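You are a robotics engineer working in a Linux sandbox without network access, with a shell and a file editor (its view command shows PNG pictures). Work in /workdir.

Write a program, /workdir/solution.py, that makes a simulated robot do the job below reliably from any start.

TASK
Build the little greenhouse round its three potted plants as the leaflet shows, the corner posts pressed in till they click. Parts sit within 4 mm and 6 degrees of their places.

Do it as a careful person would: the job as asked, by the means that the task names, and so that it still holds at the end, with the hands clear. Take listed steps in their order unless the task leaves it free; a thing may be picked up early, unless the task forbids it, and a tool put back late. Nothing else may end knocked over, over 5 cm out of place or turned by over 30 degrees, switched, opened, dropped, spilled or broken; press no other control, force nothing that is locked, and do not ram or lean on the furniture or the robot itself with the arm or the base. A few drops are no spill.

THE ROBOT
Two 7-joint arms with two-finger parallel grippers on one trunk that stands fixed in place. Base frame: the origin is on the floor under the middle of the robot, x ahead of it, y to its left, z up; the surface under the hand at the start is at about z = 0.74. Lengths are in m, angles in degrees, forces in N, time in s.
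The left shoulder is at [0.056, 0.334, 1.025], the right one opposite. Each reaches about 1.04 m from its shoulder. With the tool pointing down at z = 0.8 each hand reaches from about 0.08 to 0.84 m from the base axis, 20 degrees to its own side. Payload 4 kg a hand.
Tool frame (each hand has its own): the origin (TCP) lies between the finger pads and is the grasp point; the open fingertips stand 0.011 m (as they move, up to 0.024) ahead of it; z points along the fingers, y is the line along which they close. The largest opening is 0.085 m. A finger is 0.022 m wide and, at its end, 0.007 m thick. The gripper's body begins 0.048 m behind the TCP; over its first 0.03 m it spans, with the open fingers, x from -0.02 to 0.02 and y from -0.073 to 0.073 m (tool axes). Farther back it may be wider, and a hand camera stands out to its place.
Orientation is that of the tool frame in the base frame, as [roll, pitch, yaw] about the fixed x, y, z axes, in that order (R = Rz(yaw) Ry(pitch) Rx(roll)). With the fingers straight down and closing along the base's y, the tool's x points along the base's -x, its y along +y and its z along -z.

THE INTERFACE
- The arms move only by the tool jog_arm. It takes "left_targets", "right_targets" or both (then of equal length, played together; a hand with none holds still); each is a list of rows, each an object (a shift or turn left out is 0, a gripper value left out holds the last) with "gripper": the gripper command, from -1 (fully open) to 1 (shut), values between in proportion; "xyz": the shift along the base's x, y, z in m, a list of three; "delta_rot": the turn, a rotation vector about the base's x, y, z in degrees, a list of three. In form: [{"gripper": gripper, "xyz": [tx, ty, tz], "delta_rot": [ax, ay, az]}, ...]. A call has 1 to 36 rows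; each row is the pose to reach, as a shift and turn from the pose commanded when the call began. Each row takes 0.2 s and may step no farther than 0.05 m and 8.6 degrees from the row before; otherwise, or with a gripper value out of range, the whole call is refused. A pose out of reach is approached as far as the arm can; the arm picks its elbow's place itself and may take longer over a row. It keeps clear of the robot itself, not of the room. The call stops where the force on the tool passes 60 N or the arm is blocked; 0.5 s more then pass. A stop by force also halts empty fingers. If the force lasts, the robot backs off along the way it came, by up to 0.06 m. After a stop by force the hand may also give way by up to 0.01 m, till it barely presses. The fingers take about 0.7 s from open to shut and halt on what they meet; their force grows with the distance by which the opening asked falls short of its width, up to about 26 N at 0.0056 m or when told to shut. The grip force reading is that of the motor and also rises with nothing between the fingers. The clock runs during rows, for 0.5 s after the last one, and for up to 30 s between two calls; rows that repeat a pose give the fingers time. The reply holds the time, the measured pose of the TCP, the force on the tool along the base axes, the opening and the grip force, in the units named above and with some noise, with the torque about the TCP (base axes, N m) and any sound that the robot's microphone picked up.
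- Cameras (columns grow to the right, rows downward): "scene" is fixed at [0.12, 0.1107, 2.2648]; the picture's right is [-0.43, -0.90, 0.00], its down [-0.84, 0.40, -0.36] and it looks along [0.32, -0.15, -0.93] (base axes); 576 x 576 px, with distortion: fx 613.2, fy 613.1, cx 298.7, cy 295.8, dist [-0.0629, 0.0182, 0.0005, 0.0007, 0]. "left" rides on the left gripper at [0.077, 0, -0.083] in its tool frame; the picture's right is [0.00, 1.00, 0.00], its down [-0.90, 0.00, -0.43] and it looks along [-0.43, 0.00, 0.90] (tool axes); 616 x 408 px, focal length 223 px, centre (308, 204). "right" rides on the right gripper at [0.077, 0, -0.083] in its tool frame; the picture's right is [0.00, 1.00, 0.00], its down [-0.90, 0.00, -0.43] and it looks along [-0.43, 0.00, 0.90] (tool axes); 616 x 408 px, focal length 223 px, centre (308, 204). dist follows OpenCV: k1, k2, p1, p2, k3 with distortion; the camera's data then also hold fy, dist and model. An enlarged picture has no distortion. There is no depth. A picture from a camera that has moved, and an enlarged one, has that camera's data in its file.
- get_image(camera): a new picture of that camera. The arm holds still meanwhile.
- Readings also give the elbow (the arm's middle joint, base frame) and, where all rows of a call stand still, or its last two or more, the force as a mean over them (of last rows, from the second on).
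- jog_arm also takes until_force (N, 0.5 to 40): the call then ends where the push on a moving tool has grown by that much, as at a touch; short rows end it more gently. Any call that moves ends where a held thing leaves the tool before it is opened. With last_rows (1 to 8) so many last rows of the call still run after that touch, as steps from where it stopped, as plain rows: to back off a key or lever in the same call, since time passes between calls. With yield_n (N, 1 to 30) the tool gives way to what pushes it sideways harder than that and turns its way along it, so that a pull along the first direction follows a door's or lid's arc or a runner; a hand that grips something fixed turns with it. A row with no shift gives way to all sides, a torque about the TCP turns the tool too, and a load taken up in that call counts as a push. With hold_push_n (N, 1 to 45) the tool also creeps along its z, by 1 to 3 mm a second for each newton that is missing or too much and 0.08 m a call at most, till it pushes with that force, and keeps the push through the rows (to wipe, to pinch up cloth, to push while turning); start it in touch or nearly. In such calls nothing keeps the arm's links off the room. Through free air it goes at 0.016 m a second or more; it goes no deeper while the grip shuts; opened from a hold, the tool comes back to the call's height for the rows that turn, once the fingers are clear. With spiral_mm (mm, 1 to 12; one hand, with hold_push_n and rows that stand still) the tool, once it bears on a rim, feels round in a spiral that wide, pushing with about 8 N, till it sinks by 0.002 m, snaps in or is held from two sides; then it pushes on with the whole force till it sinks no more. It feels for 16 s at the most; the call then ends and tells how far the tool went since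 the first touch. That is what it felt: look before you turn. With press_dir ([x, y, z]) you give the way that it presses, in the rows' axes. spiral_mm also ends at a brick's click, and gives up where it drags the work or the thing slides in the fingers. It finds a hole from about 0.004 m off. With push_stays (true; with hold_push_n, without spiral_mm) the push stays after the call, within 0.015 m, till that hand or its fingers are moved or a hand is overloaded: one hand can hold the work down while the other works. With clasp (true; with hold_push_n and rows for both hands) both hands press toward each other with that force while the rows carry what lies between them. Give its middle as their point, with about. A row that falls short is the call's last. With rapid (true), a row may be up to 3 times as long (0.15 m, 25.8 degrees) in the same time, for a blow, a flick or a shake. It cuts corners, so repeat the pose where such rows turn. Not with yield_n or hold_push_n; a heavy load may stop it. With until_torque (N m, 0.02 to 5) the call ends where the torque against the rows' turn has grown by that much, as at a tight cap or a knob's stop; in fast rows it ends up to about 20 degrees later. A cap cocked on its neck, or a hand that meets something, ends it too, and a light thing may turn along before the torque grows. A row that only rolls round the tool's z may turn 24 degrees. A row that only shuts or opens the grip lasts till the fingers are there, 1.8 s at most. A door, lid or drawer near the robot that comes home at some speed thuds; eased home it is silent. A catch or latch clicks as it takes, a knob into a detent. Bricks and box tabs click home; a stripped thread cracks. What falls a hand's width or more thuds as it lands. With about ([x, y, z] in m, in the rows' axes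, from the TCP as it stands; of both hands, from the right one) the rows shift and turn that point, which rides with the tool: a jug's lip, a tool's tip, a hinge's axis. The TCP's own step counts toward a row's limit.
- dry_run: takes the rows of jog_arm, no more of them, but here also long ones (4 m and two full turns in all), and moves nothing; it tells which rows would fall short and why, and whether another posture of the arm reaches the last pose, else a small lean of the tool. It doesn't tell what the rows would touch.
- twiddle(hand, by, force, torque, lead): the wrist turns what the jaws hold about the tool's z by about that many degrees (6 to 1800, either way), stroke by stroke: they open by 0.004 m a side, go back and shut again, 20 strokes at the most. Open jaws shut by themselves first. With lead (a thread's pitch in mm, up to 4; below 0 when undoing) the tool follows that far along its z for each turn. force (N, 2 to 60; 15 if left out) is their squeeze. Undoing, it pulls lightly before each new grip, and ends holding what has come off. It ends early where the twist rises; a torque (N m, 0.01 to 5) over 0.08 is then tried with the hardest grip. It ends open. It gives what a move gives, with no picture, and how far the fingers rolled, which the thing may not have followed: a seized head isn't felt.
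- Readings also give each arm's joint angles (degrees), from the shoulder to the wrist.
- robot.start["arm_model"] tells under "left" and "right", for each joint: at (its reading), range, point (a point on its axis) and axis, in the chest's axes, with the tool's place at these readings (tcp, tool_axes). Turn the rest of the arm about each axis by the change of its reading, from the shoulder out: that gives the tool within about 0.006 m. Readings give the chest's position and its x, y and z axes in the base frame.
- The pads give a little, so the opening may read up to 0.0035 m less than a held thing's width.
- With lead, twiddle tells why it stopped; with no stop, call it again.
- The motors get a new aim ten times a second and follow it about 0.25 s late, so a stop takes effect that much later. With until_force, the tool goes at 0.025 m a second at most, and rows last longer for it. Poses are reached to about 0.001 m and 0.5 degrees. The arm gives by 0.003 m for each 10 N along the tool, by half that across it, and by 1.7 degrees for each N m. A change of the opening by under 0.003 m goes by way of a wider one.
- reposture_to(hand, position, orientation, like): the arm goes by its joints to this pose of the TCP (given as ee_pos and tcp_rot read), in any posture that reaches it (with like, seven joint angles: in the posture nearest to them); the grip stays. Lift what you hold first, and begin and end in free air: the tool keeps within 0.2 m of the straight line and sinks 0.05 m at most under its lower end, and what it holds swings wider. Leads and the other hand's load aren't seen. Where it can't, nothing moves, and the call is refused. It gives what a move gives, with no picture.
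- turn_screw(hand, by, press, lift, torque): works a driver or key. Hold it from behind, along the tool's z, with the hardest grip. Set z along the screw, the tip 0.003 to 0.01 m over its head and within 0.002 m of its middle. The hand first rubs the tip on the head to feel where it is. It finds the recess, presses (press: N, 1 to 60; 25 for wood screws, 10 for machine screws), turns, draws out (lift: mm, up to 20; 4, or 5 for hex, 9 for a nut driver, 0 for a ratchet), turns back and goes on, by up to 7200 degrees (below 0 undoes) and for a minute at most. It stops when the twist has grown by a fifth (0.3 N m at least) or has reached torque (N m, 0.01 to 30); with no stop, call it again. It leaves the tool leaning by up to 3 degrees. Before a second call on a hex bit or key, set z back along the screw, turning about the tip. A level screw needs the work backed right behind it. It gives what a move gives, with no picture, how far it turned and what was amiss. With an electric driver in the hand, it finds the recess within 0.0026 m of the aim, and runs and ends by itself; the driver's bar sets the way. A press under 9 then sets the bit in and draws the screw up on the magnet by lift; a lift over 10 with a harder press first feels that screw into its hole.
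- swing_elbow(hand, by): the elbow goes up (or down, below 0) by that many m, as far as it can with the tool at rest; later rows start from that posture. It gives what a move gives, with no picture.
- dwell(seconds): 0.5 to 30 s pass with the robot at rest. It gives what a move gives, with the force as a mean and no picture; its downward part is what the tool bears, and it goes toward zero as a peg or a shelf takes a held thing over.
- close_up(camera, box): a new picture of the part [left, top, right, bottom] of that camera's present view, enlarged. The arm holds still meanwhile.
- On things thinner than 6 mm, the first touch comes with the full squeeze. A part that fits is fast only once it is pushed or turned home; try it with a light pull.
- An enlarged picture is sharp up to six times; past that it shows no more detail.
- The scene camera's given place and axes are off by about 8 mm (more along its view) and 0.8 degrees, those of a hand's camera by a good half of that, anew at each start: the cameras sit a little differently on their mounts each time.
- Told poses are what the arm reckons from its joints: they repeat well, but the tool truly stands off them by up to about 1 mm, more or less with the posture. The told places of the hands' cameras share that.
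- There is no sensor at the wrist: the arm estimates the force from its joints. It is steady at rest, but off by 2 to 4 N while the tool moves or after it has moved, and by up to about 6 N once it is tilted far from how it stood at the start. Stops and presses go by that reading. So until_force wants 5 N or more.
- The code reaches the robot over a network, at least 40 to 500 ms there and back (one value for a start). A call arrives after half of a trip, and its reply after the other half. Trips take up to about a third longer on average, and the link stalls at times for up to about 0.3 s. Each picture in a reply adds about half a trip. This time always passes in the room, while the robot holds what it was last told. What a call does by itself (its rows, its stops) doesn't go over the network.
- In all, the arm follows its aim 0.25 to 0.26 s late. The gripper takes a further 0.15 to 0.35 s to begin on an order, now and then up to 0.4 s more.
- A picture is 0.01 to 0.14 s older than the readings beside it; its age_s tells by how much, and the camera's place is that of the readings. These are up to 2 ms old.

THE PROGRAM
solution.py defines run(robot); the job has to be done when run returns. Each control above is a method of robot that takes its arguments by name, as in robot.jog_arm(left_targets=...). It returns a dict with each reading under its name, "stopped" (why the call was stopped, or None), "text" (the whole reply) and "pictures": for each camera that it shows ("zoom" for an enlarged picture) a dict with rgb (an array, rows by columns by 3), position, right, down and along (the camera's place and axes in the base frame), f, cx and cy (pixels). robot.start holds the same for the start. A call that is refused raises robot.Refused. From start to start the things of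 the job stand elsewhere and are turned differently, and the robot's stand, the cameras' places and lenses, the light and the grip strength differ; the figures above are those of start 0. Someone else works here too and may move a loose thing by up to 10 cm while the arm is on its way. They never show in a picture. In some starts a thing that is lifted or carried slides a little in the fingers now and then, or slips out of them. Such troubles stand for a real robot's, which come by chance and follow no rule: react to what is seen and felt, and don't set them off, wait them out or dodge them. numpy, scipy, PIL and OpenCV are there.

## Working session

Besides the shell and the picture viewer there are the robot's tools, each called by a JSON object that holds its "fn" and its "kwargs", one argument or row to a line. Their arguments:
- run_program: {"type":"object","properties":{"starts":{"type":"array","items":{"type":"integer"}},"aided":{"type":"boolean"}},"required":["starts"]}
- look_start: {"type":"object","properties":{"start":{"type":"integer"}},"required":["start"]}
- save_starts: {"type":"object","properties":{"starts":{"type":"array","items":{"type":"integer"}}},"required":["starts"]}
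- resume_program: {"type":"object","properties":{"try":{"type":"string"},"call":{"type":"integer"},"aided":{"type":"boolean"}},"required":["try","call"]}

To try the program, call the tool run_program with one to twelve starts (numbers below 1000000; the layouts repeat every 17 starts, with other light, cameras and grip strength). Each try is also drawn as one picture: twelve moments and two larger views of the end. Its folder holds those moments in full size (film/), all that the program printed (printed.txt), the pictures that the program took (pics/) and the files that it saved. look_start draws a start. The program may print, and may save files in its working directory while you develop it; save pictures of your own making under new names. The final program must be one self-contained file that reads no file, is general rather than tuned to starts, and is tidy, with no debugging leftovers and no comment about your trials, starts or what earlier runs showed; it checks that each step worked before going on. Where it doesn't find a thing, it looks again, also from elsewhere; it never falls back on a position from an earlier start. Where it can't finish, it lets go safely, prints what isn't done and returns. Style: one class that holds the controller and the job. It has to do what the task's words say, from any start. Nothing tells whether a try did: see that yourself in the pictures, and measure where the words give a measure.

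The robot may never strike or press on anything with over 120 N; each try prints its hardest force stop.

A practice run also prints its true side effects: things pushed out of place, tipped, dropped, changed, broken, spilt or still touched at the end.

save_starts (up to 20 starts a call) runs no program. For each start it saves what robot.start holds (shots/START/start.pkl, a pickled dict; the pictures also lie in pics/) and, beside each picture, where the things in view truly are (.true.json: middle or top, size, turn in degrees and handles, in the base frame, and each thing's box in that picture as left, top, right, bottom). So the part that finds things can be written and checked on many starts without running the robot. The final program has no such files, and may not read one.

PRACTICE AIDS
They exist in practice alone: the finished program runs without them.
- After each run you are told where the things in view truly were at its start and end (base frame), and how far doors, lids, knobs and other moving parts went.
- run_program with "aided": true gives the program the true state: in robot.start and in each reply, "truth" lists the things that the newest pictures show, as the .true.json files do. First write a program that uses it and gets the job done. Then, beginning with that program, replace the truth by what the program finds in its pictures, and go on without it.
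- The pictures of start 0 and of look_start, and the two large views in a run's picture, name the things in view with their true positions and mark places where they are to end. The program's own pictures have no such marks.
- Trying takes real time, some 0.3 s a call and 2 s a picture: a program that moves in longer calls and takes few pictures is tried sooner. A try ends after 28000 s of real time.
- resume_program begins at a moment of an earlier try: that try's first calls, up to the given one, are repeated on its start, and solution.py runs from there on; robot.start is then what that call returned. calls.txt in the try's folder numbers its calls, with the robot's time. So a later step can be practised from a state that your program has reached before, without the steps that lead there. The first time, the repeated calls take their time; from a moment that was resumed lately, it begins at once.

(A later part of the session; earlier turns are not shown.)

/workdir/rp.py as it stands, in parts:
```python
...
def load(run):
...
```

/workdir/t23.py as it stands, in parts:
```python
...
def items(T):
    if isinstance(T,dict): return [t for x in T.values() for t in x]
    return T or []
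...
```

```bash
cd /workdir && cat src/c_vision.py
```

```text
# ---------------------------------------------------------------- pictures

AREA = ((0.30, 0.88), (-0.60, 0.64))    # where things are sought: the ranges of x and y
CELL, LAYER = 2.5 * MM, 4 * MM          # the grid on which they are sought
STRAY = 0.24                            # how far round the spot where it fell a part is sought at any tilt


def ramp(values, low, high):
    return np.clip((values - low) / (high - low), 0, 1)


def colour_share(rgb, colour):
    """How surely (0 to 1) white-balanced pixels have a colour."""
    total = rgb.sum(axis=-1) + 12
    red, green, blue = (rgb[..., k] / total for k in range(3))
    if colour == "green":
        return ramp(green - red, 0.015, 0.06) * ramp(green - blue, 0.0, 0.03)
    if colour == "white":
        return ramp(red - blue, 0.125, 0.075) * ramp(green - red, 0.04, 0.015) * ramp(total, 140, 220)
    if colour == "bright white":    # stands out against the slate too
        return colour_share(rgb, "white") * ramp(total, 250, 600)
    if colour == "slate":
        return ramp(red - blue, 0.10, 0.05) * ramp(green - red, 0.05, 0.025) * ramp(total, 100, 160)
    if colour == "clay":
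        return ramp(red - 2 * green + blue, 0.07, 0.14) * ramp(red - green, 0.10, 0.16)
    return np.ones_like(total)


def project(view, points):
    local = carry(inverse(view.camera), points)
    return local[..., :2] / np.maximum(local[..., 2:], 0.01) * view.focal + view.centre


def in_picture(view, pixels, margin=3):
    height, width = view.image.shape[:2]
    return ((pixels > margin) & (pixels < (width - 1 - margin, height - 1 - margin))).all(axis=-1)


def sample(image, pixels):
    pixels = pixels.astype(np.float32)
    return cv2.remap(image, pixels[..., 0], pixels[..., 1], cv2.INTER_LINEAR, borderMode=cv2.BORDER_REPLICATE)


def hidden(view, points, blockers):
    """Which points a gripper or one of the blockers (body, pose) hides."""
    result = np.zeros(len(points), bool)
    for body, place in [*view.grippers, *blockers]:
        back = inverse(place)
        result |= hides(body, carry(back, points), carry(back, view.camera[:3, 3]))
    return result


def edges_in_view(shape, place, view, blockers):
    """The model's visible edge points: pixel, normal (into the part), and how a nudge moves them."""
    eye = carry(inverse(place), view.camera[:3, 3])
    sight = unit(eye - shape.points)
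    one, other = np.sum(shape.one * sight, axis=1), np.sum(shape.other * sight, axis=1)
    outline = (one * other < 0) & ~shape.hole
    wanted = np.where(shape.hole, one > 0.2, outline | ((one > 0) & (other > 0) & ~shape.rounded))
    wanted &= np.abs(np.sum(shape.tangents * sight, axis=1)) < 0.99
    wanted &= in_picture(view, project(view, carry(place, shape.points)))
    index = np.flatnonzero(wanted)
    outward = unit(shape.one[index] + shape.other[index])
    lifted = shape.points[index] + 0.15 * MM * outward + 0.3 * MM * sight[index]
    seen = ~hides(shape.body, lifted, eye) & ~hidden(view, carry(place, lifted), blockers)
    index, outward = index[seen], outward[seen]
    points = shape.points[index]
    pixels = project(view, carry(place, points))
    along = unit(project(view, carry(place, points + 1e-5 * shape.tangents[index])) - pixels)
    normals = np.c_[-along[:, 1], along[:, 0]]
    slope = np.stack([np.sum((project(view, carry(place, points + 1e-5 * axis)) - pixels) * normals, axis=1)
                      for axis in np.eye(3)], axis=1) / 1e-5
    outward = np.where(shape.hole[index, None], shape.other[index], outward)
    sign = np.where(np.sum(slope * outward, axis=1) > 0, -1, 1)[:, None]
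    normals, slope = normals * sign, slope * sign
    beyond = points + 0.6 * MM * outward
    free = (outline[index] & ~hides(shape.body, beyond, beyond - 0.3 * sight[index])) | shape.hole[index]
    return Record(points=points, pixels=pixels, normals=normals, outline=free, colour=shape.colour[index],
                  jacobian=np.c_[slope, np.cross(points, slope)])


def edge_profiles(view, edges, reach):
    """Edge strength across each edge point, at half-pixel steps from -reach to reach pixels."""
    steps = np.arange(-2 * reach - 4, 2 * reach + 5) / 2
    line = edges.pixels[:, None] + edges.normals[:, None] * steps[None, :, None]
    along = edges.normals[:, None, ::-1] * (1, -1)
    rgb = sum(sample(view.image, line + k * along) for k in (-1.2, 0, 1.2)) / 3
    level = rgb[:, 4:-4].mean(axis=2) + 40
    contrast = np.linalg.norm(rgb[:, 5:-3] - rgb[:, 3:-5], axis=2) / level
    share = np.empty(rgb.shape[:2])
    for colour in np.unique(edges.colour):
        share[edges.colour == colour] = colour_share(rgb[edges.colour == colour], colour)
    inside, outside = np.maximum(share[:, 7:-1], share[:, 8:]), share[:, :-8]
    inside = np.maximum(inside, view.lenience)
    fitting = np.where(edges.outline[:, None], inside * (1 - 0.5 * outside),
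                       0.6 * np.minimum(inside, np.maximum(outside, view.lenience)))
    return contrast, fitting


def search_pose(shape, place, views, sigma, blockers):
    """The nudge, within about 2.5 sigma, that puts the most model edges on picture edges."""
    tables = []
    for view in views:
        edges = edges_in_view(shape, place, view, blockers)
        if len(edges.points):
            reach = int(np.clip(2.5 * np.percentile(np.linalg.norm(edges.jacobian * sigma, axis=1), 90), 4, 70))
            contrast, fitting = edge_profiles(view, edges, reach)
            peak = contrast / np.maximum(maximum_filter1d(contrast, 7, axis=1), 1e-6)
            strength = np.pad(contrast / (contrast + 0.05) * peak ** 2 * fitting, ((0, 0), (1, 1)))
            stride = 1 + len(edges.points) // 300
            tables.append((edges.jacobian[::stride].astype(np.float32), strength[::stride], reach))
    if not tables:
        return place
    random = np.random.default_rng(0)
    best, scale = np.zeros((1, 6)), 1.2
    while True:
        trials = best[random.integers(len(best), size=1500)] + random.normal(size=(1500, 6)) * sigma * scale
        trials = np.vstack([best, trials]).astype(np.float32)
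        score, widest = -0.5 * np.sum((trials / sigma) ** 2, axis=1), 0
        for jacobian, strength, reach in tables:
            width = reach * scale / 8
            widest = max(widest, width)
            blurred = maximum_filter1d(strength, 2 * int(2 * width) + 1, axis=1)
            blurred = cv2.GaussianBlur(blurred, (0, 0), sigmaX=max(width, 0.7), sigmaY=1e-3)
            column = np.clip((2 * (trials @ jacobian.T + reach) + 1.5).astype(np.int32), 0, strength.shape[1] - 1)
            score += blurred.ravel()[column + np.arange(len(strength)) * strength.shape[1]].sum(axis=1)
        best = trials[np.argsort(-score)[:30]]
        if widest < 0.2:
            return nudge(place, best[0].astype(float))
        scale *= 0.55


def match_edges(shape, place, view, blockers, reach):
    """The visible edge points with the offset (pixels) and weight of the nearest fitting picture edge."""
    edges = edges_in_view(shape, place, view, blockers)
    if not len(edges.points):
        edges.offset = edges.weight = np.zeros(0)
        return edges
    contrast, fitting = edge_profiles(view, edges, reach)
    steps = np.arange(-2 * reach + 1, 2 * reach) / 2
    before, middle, after = contrast[:, :-2], contrast[:, 1:-1], contrast[:, 2:]
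    strength = middle / (middle + 0.05) * fitting[:, 1:-1] * ((middle >= before) & (middle > after) & (middle > 0.02))
    pick = np.arange(len(middle)), np.argmax(strength * np.exp(-(steps / reach) ** 2), axis=1)
    bend = np.minimum(before[pick] - 2 * middle[pick] + after[pick], -1e-6)
    edges.offset = steps[pick[1]] + np.clip(0.25 * (before[pick] - after[pick]) / bend, -0.25, 0.25)
    edges.weight = strength[pick]
    return edges


def fit_pose(shape, guess, views, sigma, blockers=()):
    """Fits a model to pictures. Gives its pose, the share of its outline found, and how all its edges agree.

    Among several pictures each may shift a little, since the cameras' told poses do not quite agree.
    """
    place = search_pose(shape, guess, views, sigma, blockers)
    prior = np.r_[sigma, np.repeat([view.focal * (2e-3 if len(views) > 1 else 1e-6) for view in views], 2)]
    shifts = np.zeros((len(views), 2))
    for reach in (5, 4, 3, 2, 2):
        matches = [match_edges(shape, place, Record(**{**vars(view), "centre": view.centre + moved}), blockers, reach)
                   for view, moved in zip(views, shifts)]
        jacobian, found, weight, outline, points = (np.concatenate([getattr(m, key) for m in matches])
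                                                    for key in ("jacobian", "offset", "weight", "outline", "points"))
        jacobian = np.c_[jacobian, block_diag(*[m.normals for m in matches])]
        step, drift = np.zeros(len(prior)), np.r_[offset(guess, place), shifts.ravel()]
        for _ in range(4):
            trust = weight / (1 + ((found - jacobian @ step) / (0.3 * reach)) ** 2) ** 2
            information = jacobian.T @ (jacobian * trust[:, None]) + np.diag(prior ** -2.0)
            step = np.linalg.solve(information, jacobian.T @ (trust * found) - drift / prior ** 2)
        place, shifts = nudge(place, step[:6]), shifts + step[6:].reshape(-1, 2)
    miss = np.abs(found - jacobian @ step)
    hit = ((miss < 1.2) & (weight > 0.1))[outline]
    facing, ahead = unit(jacobian[outline, :3]) ** 2, points[outline, :2] > 0
    sides = np.c_[facing[:, :2] * ahead, facing[:, :2] * ~ahead, facing[:, 2]]
    weakest = ((hit @ sides + 2) / (sides.sum(axis=0) + 3)).min()
    return Record(pose=place, quality=min(hit.sum() / max(len(hit), 20), 0.15 + 1.2 * weakest),
                  agreement=weight @ np.exp(-miss ** 2) / max(len(miss), 20), matches=matches)


def likeliest(fits):
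    """The fit whose edges agree best; the first is the expected one and has to be clearly beaten."""
    return max(fits, key=lambda fit: fit.agreement * (1.2 if fit is fits[0] else 1))


def cover(view, shape, place):
    """Marks the pixels that a model takes up as no longer clear."""
    for corners in shape.solids:
        outline = cv2.convexHull(np.rint(project(view, carry(place, corners))).astype(np.int32))
        cv2.fillConvexPoly(view.clear, outline, 0)


def colour_maps(views, colour):
    """Each view with a picture of two layers: its share of a colour, and where it is clear."""
    return [(view, np.dstack([colour_share(view.image, colour) * view.clear, view.clear]).astype(np.float32))
            for view in views]


def colour_at(maps, points):
    """The mean share of the colour at these points."""
    total = sum(sample(image, pixels[None])[0] * in_picture(view, pixels)[:, None]
                for view, image in maps for pixels in [project(view, points)])
    return np.mean(total[:, 0] / np.maximum(total[:, 1], 1))


def colour_layer(maps, corner, rows, columns, witnesses=1):
    """The share of the colour on a level grid that begins at the corner; rows go along x.

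    It counts for less where fewer pictures than witnesses show the place.
    """
    total = 0
    for view, image in maps:
        lens = np.r_[np.c_[view.focal * np.eye(2), view.centre], [UP]]
        plane = lens @ inverse(view.camera)[:3] @ np.c_[(0, CELL, 0, 0), (CELL, 0, 0, 0), (*corner, 1)]
        total = total + cv2.warpPerspective(image, plane, (columns, rows), flags=cv2.INTER_LINEAR | cv2.WARP_INVERSE_MAP)
    return cv2.GaussianBlur(total[..., 0] / np.maximum(total[..., 1], witnesses), (0, 0), 0.7)


def scattered(points, count=40):
    """So many of the points, spread as widely as can be."""
    chosen = [points[0]]
    gaps = np.full(len(points), np.inf)
    while len(chosen) < count:
        gaps = np.minimum(gaps, np.linalg.norm(points - chosen[-1], axis=1))
        chosen.append(points[gaps.argmax()])
    return np.array(chosen)


def probes(shape, resting=None):
    """Points in a model's solids, and points just outside them: beside them, if it is known how it rests."""
    random = np.random.default_rng(0)
    if resting is None:
        cloud = random.uniform(shape.corners.min(axis=0) - 9 * MM, shape.corners.max(axis=0) + 9 * MM, (40000, 3))
    else:
        cloud = shape.points[random.integers(len(shape.points), size=4000)] + random.normal(size=(4000, 3)) * 4 * MM
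    depth = distance(shape.solid, cloud)
    beside = resting is None or ~hides(shape.solid, cloud - resting[2, :3], cloud + resting[2, :3])
    return (scattered(cloud[(depth < -0.9 * MM) & (depth > -3 * MM)]),
            scattered(cloud[beside & (depth > 6 * MM) & (depth < 9 * MM)]))


def propose(shape, rests, maps, count):
    """The poses where a colour best fills the model and not its rim. rests holds (pose, yaws) pairs."""
    margin = int(0.16 / CELL)
    xs, ys = (np.arange(low - margin * CELL, high + margin * CELL, CELL) for low, high in AREA)
    rows, columns = len(xs) - 2 * margin, len(ys) - 2 * margin
    layers, proposals = {}, []

    def layer(level):
        if level not in layers:
            layers[level] = colour_layer(maps, (xs[0], ys[0], level * LAYER), len(xs), len(ys))
        return layers[level]

    for resting, yaws in rests:
        best, best_yaw = np.full((rows, columns), -np.inf, np.float32), np.zeros((rows, columns))
        inside, outside = probes(shape, resting)
        for yaw in yaws:
            score = np.zeros((rows, columns), np.float32)
            for points, add in ((inside, np.add), (outside, np.subtract)):
                cells = np.rint(carry(turn("z", yaw) @ resting, points) / (CELL, CELL, LAYER)).astype(int)
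                for i, j, level in cells + (margin, margin, 0):
                    add(score, layer(level)[i:i + rows, j:j + columns], out=score)
            best_yaw[score > best] = yaw
            np.maximum(best, score, out=best)
        peaks = np.argwhere(best == cv2.dilate(best, np.ones((11, 11))))
        for i, j in peaks[np.argsort(-best[tuple(peaks.T)])[:count]]:
            place = shift(xs[i + margin], ys[j + margin]) @ turn("z", best_yaw[i, j]) @ resting
            proposals.append((best[i, j] / len(inside), place))
    least = max(0.08, 0.3 * max(score for score, _ in proposals))
    return [place for score, place in proposals if score > least]


def tumble(shape, maps, spot, count):
    """The poses at any tilt, near a spot on the table, where a colour best fills the model and not its rim."""
    random, cell = np.random.default_rng(0), np.array([CELL, CELL, LAYER])
    corner, size = spot - (STRAY, STRAY, 0), (np.array([2 * STRAY, 2 * STRAY, 0.2]) / cell).astype(int)
    sharp = np.dstack([colour_layer(maps, corner + k * LAYER * UP, *size[:2], 3) for k in range(size[2])])
    sharp[[0, -1]] = sharp[:, [0, -1]] = sharp[..., -1] = 0
    blurred = gaussian_filter(sharp, (1.5, 1.5, 0.7))
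    odds = np.maximum(sharp - gaussian_filter(sharp, (5, 5, 0)), 1e-3).ravel().astype(float) ** 4
    inside, outside = probes(shape)
    middle, variance = inside.mean(axis=0), inside.var(axis=0)
    levers = np.sqrt(variance.sum() - variance) + 5 * MM

    def scores(turns, places, field):
        points = (np.vstack([inside, outside]) - middle) @ turns.as_matrix().transpose(0, 2, 1) + places[:, None]
        shares = field[tuple(np.clip(np.rint(points / cell).astype(int), 0, size - 1).T)]
        sunk = np.maximum(-points[:, :len(inside), 2].min(axis=1), 0)
        return shares[:len(inside)].mean(axis=0) - shares[len(inside):].mean(axis=0) - 30 * sunk

    turns = Rotation.random(60000, random)
    seeds = np.c_[np.unravel_index(random.choice(sharp.size, len(turns), p=odds / odds.sum()), size)] * cell
    places = seeds - turns.apply(random.choice(inside - middle, len(turns)))
    keep = np.argsort(-scores(turns, places, blurred))[:500]
    for step in np.geomspace(10, 1, 40) * MM:    # each of these climbs by itself
        steps = random.normal(size=(20 * len(keep), 6)) * np.tile(np.linspace(0, step, 20), len(keep))[:, None]
        parents = keep.repeat(20)
        turns, places = turns[parents] * Rotation.from_rotvec(steps[:, 3:] / levers), places[parents] + steps[:, :3]
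        merit = scores(turns, places, blurred if step > 3 * MM else sharp)
        keep = 20 * np.arange(len(keep)) + merit.reshape(-1, 20).argmax(axis=1)
    chosen = []
    for k in keep[np.argsort(-merit[keep])]:
        if all(np.linalg.norm(places[k] - places[other]) > 0.012 for other in chosen):
            chosen.append(k)
    return [pose(corner + places[k], turns[k].as_matrix()) @ pose(-middle) for k in chosen[:count]]
```

```bash
cd /workdir && cat src/b_shapes.py; sed -n 1,223p src/a_geometry.py
```

```text
def make_shapes():
    """The models. x runs along a part and z up; the origin is in the middle of the face that it sits on."""
    here, ends, sides = pose(), ((1, 1), (-1, 1)), ((1, 1), (1, -1))
    slab = [block((-120, 120), (-75, 75), (-22, 0))]
    sockets = [square(6.3, 0, x, y) for x in (-100, 100) for y in (-55, 55)]
    rings = [circle(radius, 10, x)[::way] for x in (-60, 0, 60) for radius, way in ((20.1, 1), (23.9, -1))]
    rib = block((2.1, 9), (2.1, 9), (0, 85)) + block((3.4, 8), (3.4, 8), (95,))
    gable = [(x, y, z) for x in (103, 109) for y, z in ((-60, 0), (60, 0), (-60, 15.5), (60, 15.5), (0, 43))]
    ledge = [(x, y, z) for x in (91, 103) for y, z in ((-60, 0), (60, 0), (-60, 10.2), (60, 10.2), (0, 37))]
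    skylight = block(range(-90, 91, 10), range(-15, 16, 10), [1.5])
    shapes = {
        "base": merge([(make_shape("slate", slab, sockets), here),
                       (make_shape("any", [block((-1, 1), (-1, 1), (-9, -8))], rings,
                                   [lathe([(20, 0), (20, 3)], x, count=8) for x in (-60, 0, 60)]), here)]),
        "pot": make_shape("clay", [lathe([(17.5, 0.4), (21.3, 32.7)], count=36), lathe([(23, 32.7), (23, 42.5)], count=36)],
                          [circle(20.3, 42.5, count=36)], [lathe([(17, 46), (19, 54), (8, 67)], count=12)]),
        "post": make_shape("white", mirrored(rib) + [block((-4, 4), (-4, 4), (0, 95)),
                                                     square(6, 0) + square(6, -11.5) + square(4, -14),
                                                     lathe([(3.1, 95), (3.1, 98), (1.5, 102.3)], count=12)]),
        "frame": make_shape("white", mirrored(gable, ends) + mirrored(ledge, ends)
                            + mirrored(block((-109, 109), (46, 64), (0, 8)), sides)
                            + mirrored(block((-109, 109), (60, 64), (8, 18)), sides)
                            + [block((-103, 103), (-7, 7), (27.5, 44))],
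                            [circle(3.5, 44, x, count=12) for x in (-60, 60)]),
        "roof pane": merge([(make_shape("green", pane_border(101.5, -27, 27, (0, 3)), glass=skylight), here),
                            (make_shape("any", [lathe([(7, 3), (7, 16.7), (5.8, 17.9)], count=16)]), here)]),
        "cap": make_shape("green", [block((-100, 100), (-11.9, 11.9), (0, 2.8)), block((-84.5, 84.5), (-4, 4), (2.8, 16.6))]
                          + [lathe([(3, 0), (3, -8.5), (1.3, -12)], x, count=12) for x in (-60, 60)])}
    for kind, half in (("long pane", 94.5), ("short pane", 49.5)):
        bars = [np.array(bar)[:, [0, 2, 1]] for bar in pane_border(half, 0, 93, (-1.5, 1.5))]
        shapes[kind] = make_shape("green", bars, glass=block(np.arange(-half, half, 9), [0], range(0, 90, 9)), lowest=25)
    return shapes


# How each kind is found and handled (mm and degrees). In the order in which they are sought.
#   rests: how it may lie: its turn, the height of what it lies on, and the yaws to try
#   alike: turns after which it looks much the same from afar
#   turns: how many turns about its z leave it the same
#   grip:  the height at which it is gripped, its width there, the opening to take it and to leave it
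#   tips:  how low the fingertips may go on it, the best first
#   yaws:  where the hand's camera may stand, seen from its x
#   play:  by how much it may have shifted and swung between the fingers, apart from sliding down
#   entry: the height over its seat from which it may touch
LEVEL = pose()
KINDS = {
    "base": Record(rests=[(LEVEL, 0, range(-180, 0, 5))], turns=2),
    "frame": Record(rests=[(LEVEL, 7, range(0, 180, 4))], alike=[],
                    turns=2, grip=(36, 14, 34, 30), tips=(14, 26), yaws=(0,), play=(1.5, 2), entry=8),
    "post": Record(rests=[*((LEVEL, 11, [yaw]) for yaw in (0, 30, 60)), (turn("y", 90), 4, range(0, 360, 10))],
                   alike=[turn("z", 45), flip("x", 180, 44), flip("y", 180, 44)],
                   turns=4, grip=(72, 18, 36, 32), tips=(56, 65), yaws=(0,), play=(1.5, 2), entry=14),
    "pot": Record(rests=[(LEVEL, 4, [0]), (turn("y", 80.3), 4, range(0, 360, 20))], alike=[],
                  turns=12, grip=(37.7, 46, 66, 60), tips=(14, 24), yaws=(0,), play=(1.5, 2), entry=10),
    "roof pane": Record(rests=[(LEVEL, 4, range(0, 180, 3)), (LEVEL, 14, range(0, 180, 3))],
                        alike=[flip("x", 180, 1.5)],
                        turns=2, grip=(14, 14, 32, 28), tips=(5,), yaws=(90, 60, 120), play=(1.5, 2), entry=10),
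    "cap": Record(rests=[(LEVEL, 5, range(0, 180, 3)), (turn("x", 49), 4, range(0, 360, 3))],
                  alike=[flip("x", roll, 2.3) for roll in range(15, 360, 15)],
                  turns=2, grip=(13, 8, 17, 17), tips=(5, 8), yaws=(0,), play=(3, 3.5), entry=12),
    "long pane": Record(rests=[(LEVEL, 9, range(0, 180, 3))], alike=[],
                        turns=2, grip=(83, 3, 20, 13), tips=(52, 60, 68), yaws=(0,), play=(0.7, 3.5), entry=103),
    "short pane": Record(rests=[(LEVEL, 9, range(0, 180, 5))], alike=[flip("y", 90, 46.5)],
                         turns=2, grip=(83, 3, 20, 13), tips=(52, 60, 68), yaws=(0,), play=(0.7, 3.5), entry=103)}
# The edges by which a toppled part can be picked up, apart from their twins: the middle (mm), the turn
# that brings z to point out of the edge, half its length, how far the fingers may go in, its thickness.
EDGES = {"long pane": [((0, 0, 93), LEVEL, 94.5, 13, 3), ((94.5, 0, 46.5), turn("y", 90), 46.5, 13, 3)],
         "short pane": [((0, 0, 93), LEVEL, 49.5, 13, 3), ((49.5, 0, 46.5), turn("y", 90), 46.5, 13, 3)],
         "roof pane": [((0, 27 * side, 1.5), turn("x", -90 * side), 101.5, 13, 3) for side in (1, -1)],
         "cap": [((0, 11.9 * side, 1.4), turn("x", -90 * side), 100, 6.4, 2.8) for side in (1, -1)],
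         "frame": [((0, 55 * side, 0), turn("x", 180), 80, 12, 18) for side in (1, -1)],
         "post": [((9 * side, 0, 30), turn("y", 90 * side), 22, 14, 18) for side in (1, -1)]}
WALL_PANES = ("long pane", "short pane")
EDGE_ON = (*WALL_PANES, "cap")    # the hand that holds these sees too little of them
LEANS = (-80, -45, -30, -15, 0, 12, 22, 30, 37, 45, 55, 70, 90)
SKEWS = (-57, -45, -33, -20, 0, 20, 33, 45, 57)
PLANTS = {"ruby houseleek": (0.51, 0.305, 0.185), "white ghost plant": (0.335, 0.34, 0.325),
          "golden sedum": (0.475, 0.41, 0.115)}    # their shares of red, green and blue; from left to right


def leaflet():
    """The seats in the order of the leaflet: what goes there, on which part, and where on it."""
    def seat(name, kind, on, x=0, y=0, z=0, turned=LEVEL, plant=None):
        return Record(name=name, kind=kind, on=on, place=shift(x * MM, y * MM, z * MM) @ turned, plant=plant, part=None)

    rows, ends = (("far", 1), ("near", -1)), (("right", 1), ("left", -1))
    return ([seat(f"potted {plant}", "pot", "base", x, plant=plant) for plant, x in zip(PLANTS, (-60, 0, 60))]
            + [seat(f"{row} {end} post", "post", "base", 100 * i, 55 * j) for row, j in rows for end, i in ends]
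            + [seat(f"{end} wall pane", "short pane", "base", x=100 * i, turned=turn("z", 90)) for end, i in ends]
            + [seat(f"{row} wall pane", "long pane", "base", y=55 * j) for row, j in rows]
            + [seat("roof frame", "frame", "base", z=95)]
            + [seat(f"{row} roof pane", "roof pane", "frame", 0, 32.9 * j, 22.3, turn("x", -24 * j)) for row, j in rows]
            + [seat("ridge cap", "cap", "frame", z=44)])


def twins(kind):
    """The turns that leave a part the same."""
    count = KINDS[kind].turns
    sides = [LEVEL, flip("x", 180, 46.5)] if kind in WALL_PANES else [LEVEL]
    return [side @ turn("z", 360 * k / count) for side in sides for k in range(count)]


def pinch(height, width, tips, yaw, lean):
    """The tool's pose on a part that it grips at this height, with the fingertips down to tips (mm)."""
    slant = min(abs(lean), 55) * DEG
    beyond = (height - tips - 8 * np.sin(slant)) / np.cos(slant)
    return upright_tool((0, 0, height * MM), yaw, lean) @ shift(z=beyond * MM - finger_reach(width * MM))


@lru_cache(maxsize=None)
def ways(kind, toppled):
    """The usual ways to grip a kind, the best first.

    In the part's frame, grasp is the tool's pose and pivot the point between the pads. The fingers come
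    opened to gap, shut to width and open to leave. What has toppled may lie close to other things, so a
    narrow opening is tried too.
    """
    spec, options = KINDS[kind], []
    height, width, wide, leave = spec.grip
    for (rank, tips), yaw, lean, gap in product(enumerate(spec.tips), spec.yaws, LEANS, (wide, width + 7)[:1 + toppled]):
        options.append(Record(cost=2 * rank + (yaw != spec.yaws[0]) + min(((lean - 15) / 20) ** 2, 5) + 4 * (gap < wide),
                              grasp=pinch(height, width, tips, yaw, lean), swing=LEVEL, pivot=UP * height * MM,
                              gap=gap * MM, width=width * MM, leave=leave * MM))
    return sorted(options, key=lambda way: way.cost)


@lru_cache(maxsize=None)
def scoops(kind):
    """The ways to pick up a toppled part by an edge. The fingers may come askew: it swings into line as they shut."""
    options = []
    for (middle, turned, half, depth, width), skew, lean in product(EDGES.get(kind, []), SKEWS, (-30, -15, 0, 15, 30, 42)):
        span = depth * np.tan(skew * DEG)
        for along in np.linspace(6 - half, half - 6, 1 + 2 * round(half / 22)):
            spot = pose(np.array(middle) * MM) @ turned @ shift(x=along * MM)
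            options.append(Record(cost=6 + (skew / 25) ** 2 + (lean / 1.6 / depth) ** 2,
                                  grasp=spot @ pinch(-depth / 2, width, -depth, 0, lean),
                                  swing=spot @ turn("x", skew) @ shift(y=-span / 2 * MM) @ inverse(spot),
                                  pivot=carry(spot, -UP * depth / 2 * MM),
                                  gap=(abs(span) + width + 10) * MM, width=width * MM, leave=(width + 10) * MM))
    return sorted(options, key=lambda way: way.cost)


def finger_reach(gap):
    """How far the fingertips stand ahead of the TCP at this opening."""
    return 0.0238 - 0.0128 * (max(gap - 0.01, 0) / 0.075) ** 2.2


def gripper_solids(gap):
    """Fingers, links, palm, wrist and camera in the tool frame (mm)."""
    half, tip = gap / 2 / MM, finger_reach(gap) / MM
    pad = block((-11.2, 11.2), (half, half + 7.5), (tip - 38, tip - 3)) + block((-8, 8), (half, half + 7.5), (tip,))
    back = block((-9, 9), (half + 7, half + 14), (tip - 48, tip - 8))
    link = block((-14, 14), (half + 5, half + 22), (tip - 42,)) + block((-19, 19), (5, 58 + half * 0.35), (-64, -80))
    sides = ((1, 1), (1, -1))
    return mirrored(pad, sides) + mirrored(back, sides) + mirrored(link, sides) + [
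        block((-21, 21), (-40, 40), (-80, -50)), lathe([(40, -84), (46, -150), (46, -260)], count=8),
        block((52, 104), (-24, 24), (-125, -72))]


@lru_cache(maxsize=None)
def gripper_model(gap):
    """The gripper's solids, and points all over them."""
    solids, points = gripper_solids(gap), []
    for corners in solids:
        corners = np.array(corners) * MM
        pairs = ConvexHull(corners).simplices[:, [[0, 1], [1, 2], [0, 2]]].reshape(-1, 2)
        for a, b in corners[np.unique(np.sort(pairs, axis=1), axis=0)]:
            points.append(np.linspace(a, b, 2 + int(np.linalg.norm(b - a) / 0.016)))
    return Record(body=bulk(solids), corners=np.vstack(solids) * MM, skin=np.unique(np.vstack(points).round(4), axis=0))

"""Builds the little greenhouse: pots, posts, wall panes, roof frame, roof panes, ridge cap.

Every part has a small 3-D model. The hand cameras are calibrated on the slate base; parts are
found by colour and then measured by fitting the model's edges to enlarged pictures. Each part is
measured again in the fingers over its seat, set in by feel and checked. After a setback the table
is looked over anew; a toppled part is picked up by an edge and, if need be, passed to the other hand.
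"""
from contextlib import suppress
from functools import lru_cache
from itertools import permutations, product
from types import SimpleNamespace as Record

import cv2
import numpy as np
from scipy.linalg import block_diag
from scipy.ndimage import gaussian_filter, maximum_filter1d
from scipy.optimize import least_squares
from scipy.spatial import ConvexHull
from scipy.spatial.transform import Rotation

MM = 0.001
DEG = np.pi / 180
UP = np.array([0.0, 0.0, 1.0])


# ---------------------------------------------------------------- rigid poses (4 x 4)

def pose(position=(0, 0, 0), rotation=None):
    matrix = np.eye(4)
    matrix[:3, 3] = position
    if rotation is not None:
        matrix[:3, :3] = rotation
    return matrix


def shift(x=0.0, y=0.0, z=0.0):
    return pose((x, y, z))


def spin(vector):
    """Rotation matrix of a rotation vector in radians."""
    return cv2.Rodrigues(np.array(vector, float))[0]


def rotvec(rotation):
    return Rotation.from_matrix(rotation).as_rotvec()


def turn(axis, degrees):
    return pose(rotation=spin(np.eye(3)["xyz".index(axis)] * degrees * DEG))


def flip(axis, degrees, height):
    """A turn about an axis that lies so many mm above the origin."""
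    return shift(z=height * MM) @ turn(axis, degrees) @ shift(z=-height * MM)


def inverse(matrix):
    return pose(-matrix[:3, :3].T @ matrix[:3, 3], matrix[:3, :3].T)


def carry(matrix, points):
    return np.asarray(points) @ matrix[:3, :3].T + matrix[:3, 3]


def nudge(matrix, step):
    """The pose after a small shift and turn along its own axes."""
    return matrix @ pose(step[:3], spin(step[3:]))


def offset(first, second):
    """The step with which nudge leads from the first pose to the second."""
    between = inverse(first) @ second
    return np.r_[between[:3, 3], rotvec(between[:3, :3])]


def unit(vectors):
    return vectors / np.maximum(np.linalg.norm(vectors, axis=-1, keepdims=True), 1e-12)


def heading(matrix):
    return np.degrees(np.arctan2(matrix[1, 0], matrix[0, 0]))


def tilt(matrix):
    return np.degrees(np.arccos(np.clip(matrix[2, 2], -1, 1)))


def spread(along, across, height, roll, pitch, yaw):
    """Standard deviations of a pose along its own axes, given in mm and degrees."""
    return np.r_[np.array([along, across, height]) * MM, np.array([roll, pitch, yaw]) * DEG]


def own_axes(matrix, sigma):
    """Standard deviations along the outer axes, as those along the pose's own axes."""
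    return np.sqrt(sigma.reshape(2, 3) ** 2 @ matrix[:3, :3] ** 2).ravel()


def close(first, second, metres, degrees):
    step = offset(first, second)
    return np.linalg.norm(step[:3]) < metres and np.linalg.norm(step[3:]) < degrees * DEG


# ---------------------------------------------------------------- shapes made of convex solids (mm)

def block(xs, ys, zs):
    return list(product(xs, ys, zs))


def circle(radius, z, x=0.0, y=0.0, count=24):
    angles = np.arange(count) * 2 * np.pi / count
    return [(x + radius * np.cos(a), y + radius * np.sin(a), z) for a in angles]


def lathe(profile, x=0.0, y=0.0, count=24):
    return [point for radius, z in profile for point in circle(radius, z, x, y, count)]


def square(half, z, x=0.0, y=0.0):
    return [(x + half * i, y + half * j, z) for i, j in ((-1, -1), (1, -1), (1, 1), (-1, 1))]


def mirrored(points, flips=((1, 1), (-1, 1), (1, -1), (-1, -1))):
    return [np.array(points, float) * (i, j, 1) for i, j in flips]


def bulk(solids):
    """The bounding planes of convex solids, stacked, with the index of each solid's first."""
    planes = [np.unique(ConvexHull(np.array(s) * MM).equations.round(7), axis=0) for s in solids]
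    return Record(planes=np.vstack(planes), first=np.cumsum([0] + [len(p) for p in planes[:-1]]))


def distance(body, points):
    """How far points lie outside the solids (below 0: inside)."""
    heights = points @ body.planes[:, :3].T + body.planes[:, 3]
    return np.maximum.reduceat(heights, body.first, axis=1).min(axis=1)


def clearance(model, points):
    """The least distance of points from a model's solids; 0.01 m at the most."""
    near = ((points > model.corners.min(axis=0) - 0.01) & (points < model.corners.max(axis=0) + 0.01)).all(axis=1)
    return distance(model.body, points[near]).min() if near.any() else 0.01


def room_between(first, second, between):
    """The clearance of two models, given the second's pose in the first's frame."""
    return min(clearance(first, carry(between, second.skin)), clearance(second, carry(inverse(between), first.skin)))


def hides(body, points, eye):
    """Which points the solids hide from the eye."""
    start = points @ body.planes[:, :3].T + body.planes[:, 3]
    rate = (eye - points) @ body.planes[:, :3].T
    rate[np.abs(rate) < 1e-12] = 1e-12
    crossing = -start / rate
    enter = np.maximum.reduceat(np.where(rate < 0, crossing, 0), body.first, axis=1)
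    leave = np.minimum.reduceat(np.where(rate > 0, crossing, 1), body.first, axis=1)
    return (np.maximum(enter, 0) < np.minimum(leave, 1)).any(axis=1)


def make_shape(colour, solids, holes=(), cover=(), glass=(), lowest=-np.inf):
    """A part's model: its solids, and points along their edges with the two faces that meet there.

    holes are outlines (anticlockwise, facing up); cover is solids that only hide things; glass is
    points that are only in the way; edges under the height lowest are left out.
    """
    edges = []
    for corners in solids:
        hull = ConvexHull(np.array(corners) * MM)
        for i, neighbours in enumerate(hull.neighbors):
            for j in neighbours[neighbours > i]:
                normals = hull.equations[[i, j], :3]
                if normals[0] @ normals[1] < 0.9999:
                    ends = hull.points[np.intersect1d(hull.simplices[i], hull.simplices[j])]
                    edges.append((*ends, *normals, False))
    for outline in holes:
        outline = np.array(outline) * MM
        for a, b in zip(outline, np.roll(outline, -1, axis=0)):
            edges.append((a, b, UP, unit(np.cross(UP, b - a)), True))
    rows = []
    for a, b, one, other, is_hole in edges:
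        count = max(1, int(1.2 * np.sqrt(np.linalg.norm(b - a) / MM)))
        rows += [np.r_[a + (b - a) * (k + 0.5) / count, unit(b - a), one, other, is_hole] for k in range(count)]
    rows = np.array([row for row in rows if row[2] > lowest * MM])
    body = bulk(solids)
    # Where solids join flush, or one lies inside another, there is no edge to see.
    side = np.cross(rows[:, 3:6], rows[:, 6:9])
    angles = (np.arange(24) + 0.37) * np.pi / 12
    filled = sum(distance(body, rows[:, :3] + 0.2 * MM * (np.cos(a) * rows[:, 6:9] + np.sin(a) * side)) < 0
                 for a in angles)
    rounded = np.sum(rows[:, 6:9] * rows[:, 9:12], axis=1) > 0.85
    keep = (rows[:, 12] > 0) | np.where(rounded, filled <= 12, (filled != 12) & (filled < 22))
    rows, rounded, corners = rows[keep], rounded[keep], np.vstack([*solids, *cover]) * MM
    return Record(points=rows[:, :3], tangents=rows[:, 3:6], one=rows[:, 6:9], other=rows[:, 9:12],
                  hole=rows[:, 12] > 0, rounded=rounded, colour=np.full(len(rows), colour), solid=body,
                  solids=[np.array(solid) * MM for solid in solids], body=bulk([*solids, *cover]), corners=corners,
                  skin=np.vstack([rows[:, :3], corners, np.reshape(glass, (-1, 3)) * MM]))


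def merge(members):
    """One rigid model from (shape, pose) pairs."""
    def gather(key, move=lambda place, values: values):
        return np.concatenate([move(place, getattr(shape, key)) for shape, place in members])

    def rotate(place, vectors):
        return vectors @ place[:3, :3].T

    counts = np.cumsum([0] + [len(shape.body.planes) for shape, _ in members])
    body = Record(planes=np.vstack([shape.body.planes @ inverse(place) for shape, place in members]),
                  first=np.concatenate([shape.body.first + n for (shape, _), n in zip(members, counts)]))
    return Record(points=gather("points", carry), tangents=gather("tangents", rotate), one=gather("one", rotate),
                  other=gather("other", rotate), hole=gather("hole"), rounded=gather("rounded"),
                  colour=gather("colour"), solid=members[0][0].solid, solids=members[0][0].solids, body=body,
                  corners=gather("corners", carry), skin=gather("skin", carry))


def pane_border(half_length, low, high, faces, border=6.7):
    """The four bars of a pane, as (x, across the pane, through it) triples."""
    inner = half_length - border
    return [block((-half_length, -inner), (low, high), faces), block((inner, half_length), (low, high), faces),
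            block((-inner, inner), (low, low + border), faces), block((-inner, inner), (high - border, high), faces)]
```

```bash
cd /workdir && cat rp.py; ls runs | wc -l; for d in runs/*/; do if [ -f $d/log.pkl ]; then echo -n "$(basename $d) "; fi; done; nproc
```

```text
# replay helpers (dev only)
import glob,pickle,time,json,sys,re
exec(''.join(open(f).read() for f in sorted(glob.glob('/workdir/src/*.py'))))
np.set_printoptions(precision=3,suppress=True,linewidth=200)
KIND={'potted ruby houseleek':'pot','potted white ghost plant':'pot','potted golden sedum':'pot','long wall pane':'long pane','short wall pane':'short pane','roof frame':'frame','roof pane':'roof pane','ridge cap':'cap','corner post':'post','slate base':'base'}
def load(run):
    d=f'/workdir/runs/{run}'; start,log=pickle.load(open(d+'/log.pkl','rb'))[:2]
    g=Greenhouse(Record(start=start)); files=sorted(glob.glob(d+'/pics/*_zoom.png')); views=[]; truth=[]
    for i,(n,k,r) in enumerate(log):
        if not isinstance(r,dict): continue
        truth+=[r.get('truth') or []]
        if n=='close_up':
            f=files.pop(0); h=k['camera']
            if h=='scene': continue
            P=r['pictures']['zoom']; tool=g.tool(h)
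            views.append(Record(hand=h,tool=tool,gap=g.gap(h),focal=P['f'],centre=np.array([P['cx'],P['cy']]),rgb=cv2.imread(f)[:,:,::-1].copy(),call=i+1,file=f,lenience=0,truth=r.get('truth'),gripper=(bulk(gripper_solids(g.gap(h))[:7]),tool)))
        elif 'left_ee_pos' in r: g.reading=r
    return g,[g.develop(v) for v in views],log
def things(start,log):
    """first sighting of every thing"""
    out=[]
    for T in [start.get('truth') or []]+[r.get('truth') or [] for n,k,r in log if isinstance(r,dict)]:
        if isinstance(T,dict): T=[t for x in T.values() for t in x]
        for t in T:
            if t['name'] in KIND and not any(o['name']==t['name'] and np.linalg.norm(np.subtract(o['centre'],t['centre']))<.01 for o in out): out.append(t)
    return out
def draw(v,items,blockers=(),k=2):
    im=cv2.resize(np.clip(v.image,0,255).astype('u1')[:,:,::-1].copy(),None,fx=k,fy=k)
    for sh,T in items:
        m=match_edges(sh,T,v,blockers,2)
        for u,o,w,ol in zip(m.pixels,m.offset,m.weight,m.outline):
            c=((0,255,0) if ol else (255,255,0)) if w>.1 and abs(o)<1.2 else ((0,0,255) if ol else (255,0,255))
            p=((u+.5)*k-.5).round().astype(int).tolist()
            if k<2: im[p[1],p[0]]=c
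            else: cv2.circle(im,tuple(p),1,c,-1)
    return im
def tile(ims,cols,fn,scale=1):
    while len(ims)%cols: ims=ims+[ims[0]*0]
    im=np.vstack([np.hstack(ims[i:i+cols]) for i in range(0,len(ims),cols)]); cv2.imwrite(fn,cv2.resize(im,None,fx=scale,fy=scale,interpolation=cv2.INTER_AREA))
def show(T): return f"{(T[:3,3]*1000).round(1)} rpy {Rotation.from_matrix(T[:3,:3]).as_euler('xyz',degrees=True).round(2)}"
209
006_start0 006_start1 006_start10 006_start11 006_start12 006_start2 006_start3 006_start5 006_start6 006_start7 006_start8 006_start9 007_start0 007_start1 007_start10 007_start12 007_start13 007_start14 007_start15 007_start16 007_start2 007_start4 007_start8 007_start9 008_start17 008_start18 008_start19 008_start22 008_start24 008_start25 008_start26 008_start27 008_start28 008_start29 008_start30 008_start31 009_start3 009_start4 009_start5 010_start0 010_start1 010_start10 010_start11 010_start12 010_start13 010_start16 010_start2 010_start6 010_start7 010_start8 010_start9 011_start48 011_start49 011_start50 012_start34 012_start35 012_start36 012_start37 012_start38 012_start39 012_start40 012_start41 012_start44 012_start45 012_start46 012_start47 013_start42 013_start43 013_start51 013_start52 013_start53 013_start55 013_start61 013_start62 013_start63 013_start64 013_start66 013_start67 014_start68 014_start69 014_start70 014_start71 014_start73 014_start81 015_start101 015_start102 015_start103 015_start104 015_start105 015_start106 015_start107 015_start108 015_start112 015_start115 015_start116 015_start129 016_start200 016_start201 016_start202 016_start203 016_start205 016_start207 017_start208 017_start209 017_start210 017_start211 017_start212 017_start213 017_start214 017_start215 017_start216 017_start217 017_start218 017_start219 019_start220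 019_start221 019_start222 019_start223 019_start224 019_start225 019_start226 019_start227 020_start231 020_start232 020_start233 020_start234 020_start235 020_start236 020_start237 020_start238 021_start240 021_start241 021_start242 021_start243 021_start244 021_start245 023_start305 024_start305 030_start305 033_start323 033_start339 034_start323 035_start339 036_start339 037_start400 037_start402 037_start404 037_start406 038_start410 038_start411 038_start412 038_start413 038_start414 038_start415 038_start416 038_start417 038_start421 038_start422 039_start417 040_start416 042_start513 042_start523 2
```

```bash
cd /workdir && python3 - <<'E'
import pickle,numpy as np
s,L=pickle.load(open('runs/042_start523/log.pkl','rb'))
for i,(n,k,r) in enumerate(L[:66]):
    if n=='close_up': print(i+1,k,{a:(np.round(b,3).tolist() if a in('f','cx','cy','age_s') else '') for a,b in r['pictures']['zoom'].items()})
print([t for t in s['truth'] if 'base' in t['name']] if isinstance(s['truth'],list) else s['truth'].keys())
print({h:{a:b for a,b in s['pictures'][h].items() if a!='rgb'} for h in('left','right')})
E
```

```text
4 {'camera': 'right', 'box': [350, 56, 572, 203]} {'position': '', 'right': '', 'down': '', 'along': '', 'f': 618.6, 'cx': -116.5, 'cy': 410.7, 'age_s': 0.04}
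8 {'camera': 'left', 'box': [184, 121, 431, 284]} {'position': '', 'right': '', 'down': '', 'along': '', 'f': 556.0, 'cx': 309.2, 'cy': 207.7, 'age_s': 0.027}
10 {'camera': 'left', 'box': [197, 0, 418, 146]} {'position': '', 'right': '', 'down': '', 'along': '', 'f': 621.4, 'cx': 309.4, 'cy': 568.6, 'age_s': 0.049}
13 {'camera': 'left', 'box': [184, 120, 432, 284]} {'position': '', 'right': '', 'down': '', 'along': '', 'f': 553.8, 'cx': 308.0, 'cy': 209.0, 'age_s': 0.049}
15 {'camera': 'left', 'box': [198, 0, 418, 146]} {'position': '', 'right': '', 'down': '', 'along': '', 'f': 623.0, 'cx': 308.0, 'cy': 570.1, 'age_s': 0.042}
18 {'camera': 'left', 'box': [194, 163, 420, 313]} {'position': '', 'right': '', 'down': '', 'along': '', 'f': 606.4, 'cx': 310.7, 'cy': 111.5, 'age_s': 0.048}
20 {'camera': 'left', 'box': [167, 4, 448, 190]} {'position': '', 'right': '', 'down': '', 'along': '', 'f': 488.7, 'cx': 309.1, 'cy': 438.6, 'age_s': 0.038}
23 {'camera': 'right', 'box': [194, 162, 420, 312]} {'position': '', 'right': '', 'down': '', 'along': '', 'f': 606.4, 'cx': 310.7, 'cy': 114.2, 'age_s': 0.051}
25 {'camera': 'right', 'box': [167, 2, 449, 189]} {'position': '', 'right': '', 'down': '', 'along': '', 'f': 486.4, 'cx': 308.0, 'cy': 440.7, 'age_s': 0.05}
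28 {'camera': 'right', 'box': [195, 164, 421, 314]} {'position': '', 'right': '', 'down': '', 'along': '', 'f': 606.4, 'cx': 308.0, 'cy': 108.8, 'age_s': 0.052}
30 {'camera': 'right', 'box': [168, 5, 448, 190]} {'position': '', 'right': '', 'down': '', 'along': '', 'f': 490.5, 'cx': 308.0, 'cy': 438.3, 'age_s': 0.031}
33 {'camera': 'right', 'box': [183, 100, 434, 266]} {'position': '', 'right': '', 'down': '', 'along': '', 'f': 547.1, 'cx': 306.8, 'cy': 255.5, 'age_s': 0.036}
35 {'camera': 'right', 'box': [212, 0, 406, 128]} {'position': '', 'right': '', 'down': '', 'along': '', 'f': 707.9, 'cx': 304.8, 'cy': 647.8, 'age_s': 0.039}
38 {'camera': 'right', 'box': [115, 101, 499, 355]} {'position': '', 'right': '', 'down': '', 'along': '', 'f': 357.6, 'cx': 309.6, 'cy': 165.5, 'age_s': 0.052}
42 {'camera': 'right', 'box': [90, 38, 512, 317]} {'position': '', 'right': '', 'down': '', 'along': '', 'f': 325.4, 'cx': 318.2, 'cy': 242.7, 'age_s': 0.044}
45 {'camera': 'right', 'box': [173, 114, 445, 294]} {'position': '', 'right': '', 'down': '', 'along': '', 'f': 504.9, 'cx': 305.7, 'cy': 204.0, 'age_s': 0.031}
50 {'camera': 'right', 'box': [87, 67, 525, 357]} {'position': '', 'right': '', 'down': '', 'along': '', 'f': 313.5, 'cx': 310.8, 'cy': 192.7, 'age_s': 0.029}
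54 {'camera': 'left', 'box': [115, 101, 499, 356]} {'position': '', 'right': '', 'down': '', 'along': '', 'f': 356.7, 'cx': 309.6, 'cy': 164.8, 'age_s': 0.019}
57 {'camera': 'left', 'box': [105, 37, 524, 315]} {'position': '', 'right': '', 'down': '', 'along': '', 'f': 327.2, 'cx': 298.5, 'cy': 245.1, 'age_s': 0.036}
60 {'camera': 'left', 'box': [170, 113, 445, 295]} {'position': '', 'right': '', 'down': '', 'along': '', 'f': 499.4, 'cx': 309.1, 'cy': 204.0, 'age_s': 0.03}
63 {'camera': 'left', 'box': [89, 59, 527, 349]} {'position': '', 'right': '', 'down': '', 'along': '', 'f': 313.5, 'cx': 308.0, 'cy': 204.0, 'age_s': 0.033}
[]
{'left': {'position': array([0.3761, 0.3013, 1.1652]), 'right': array([-0.0014,  1.    ,  0.0038]), 'down': array([ 9.017e-01, -4.000e-04,  4.325e-01]), 'along': array([ 0.4325,  0.0041, -0.9017]), 'f': 222.9, 'cx': 308.0, 'cy': 204.0, 'age_s': 0.05}, 'right': {'position': array([ 0.3513, -0.1654,  1.1717]), 'right': array([0.0062, 1.    , 0.0035]), 'down': array([ 0.9002, -0.0072,  0.4354]), 'along': array([ 4.354e-01,  5.000e-04, -9.002e-01]), 'f': 222.9, 'cx': 308.0, 'cy': 204.0, 'age_s': 0.046}}
```

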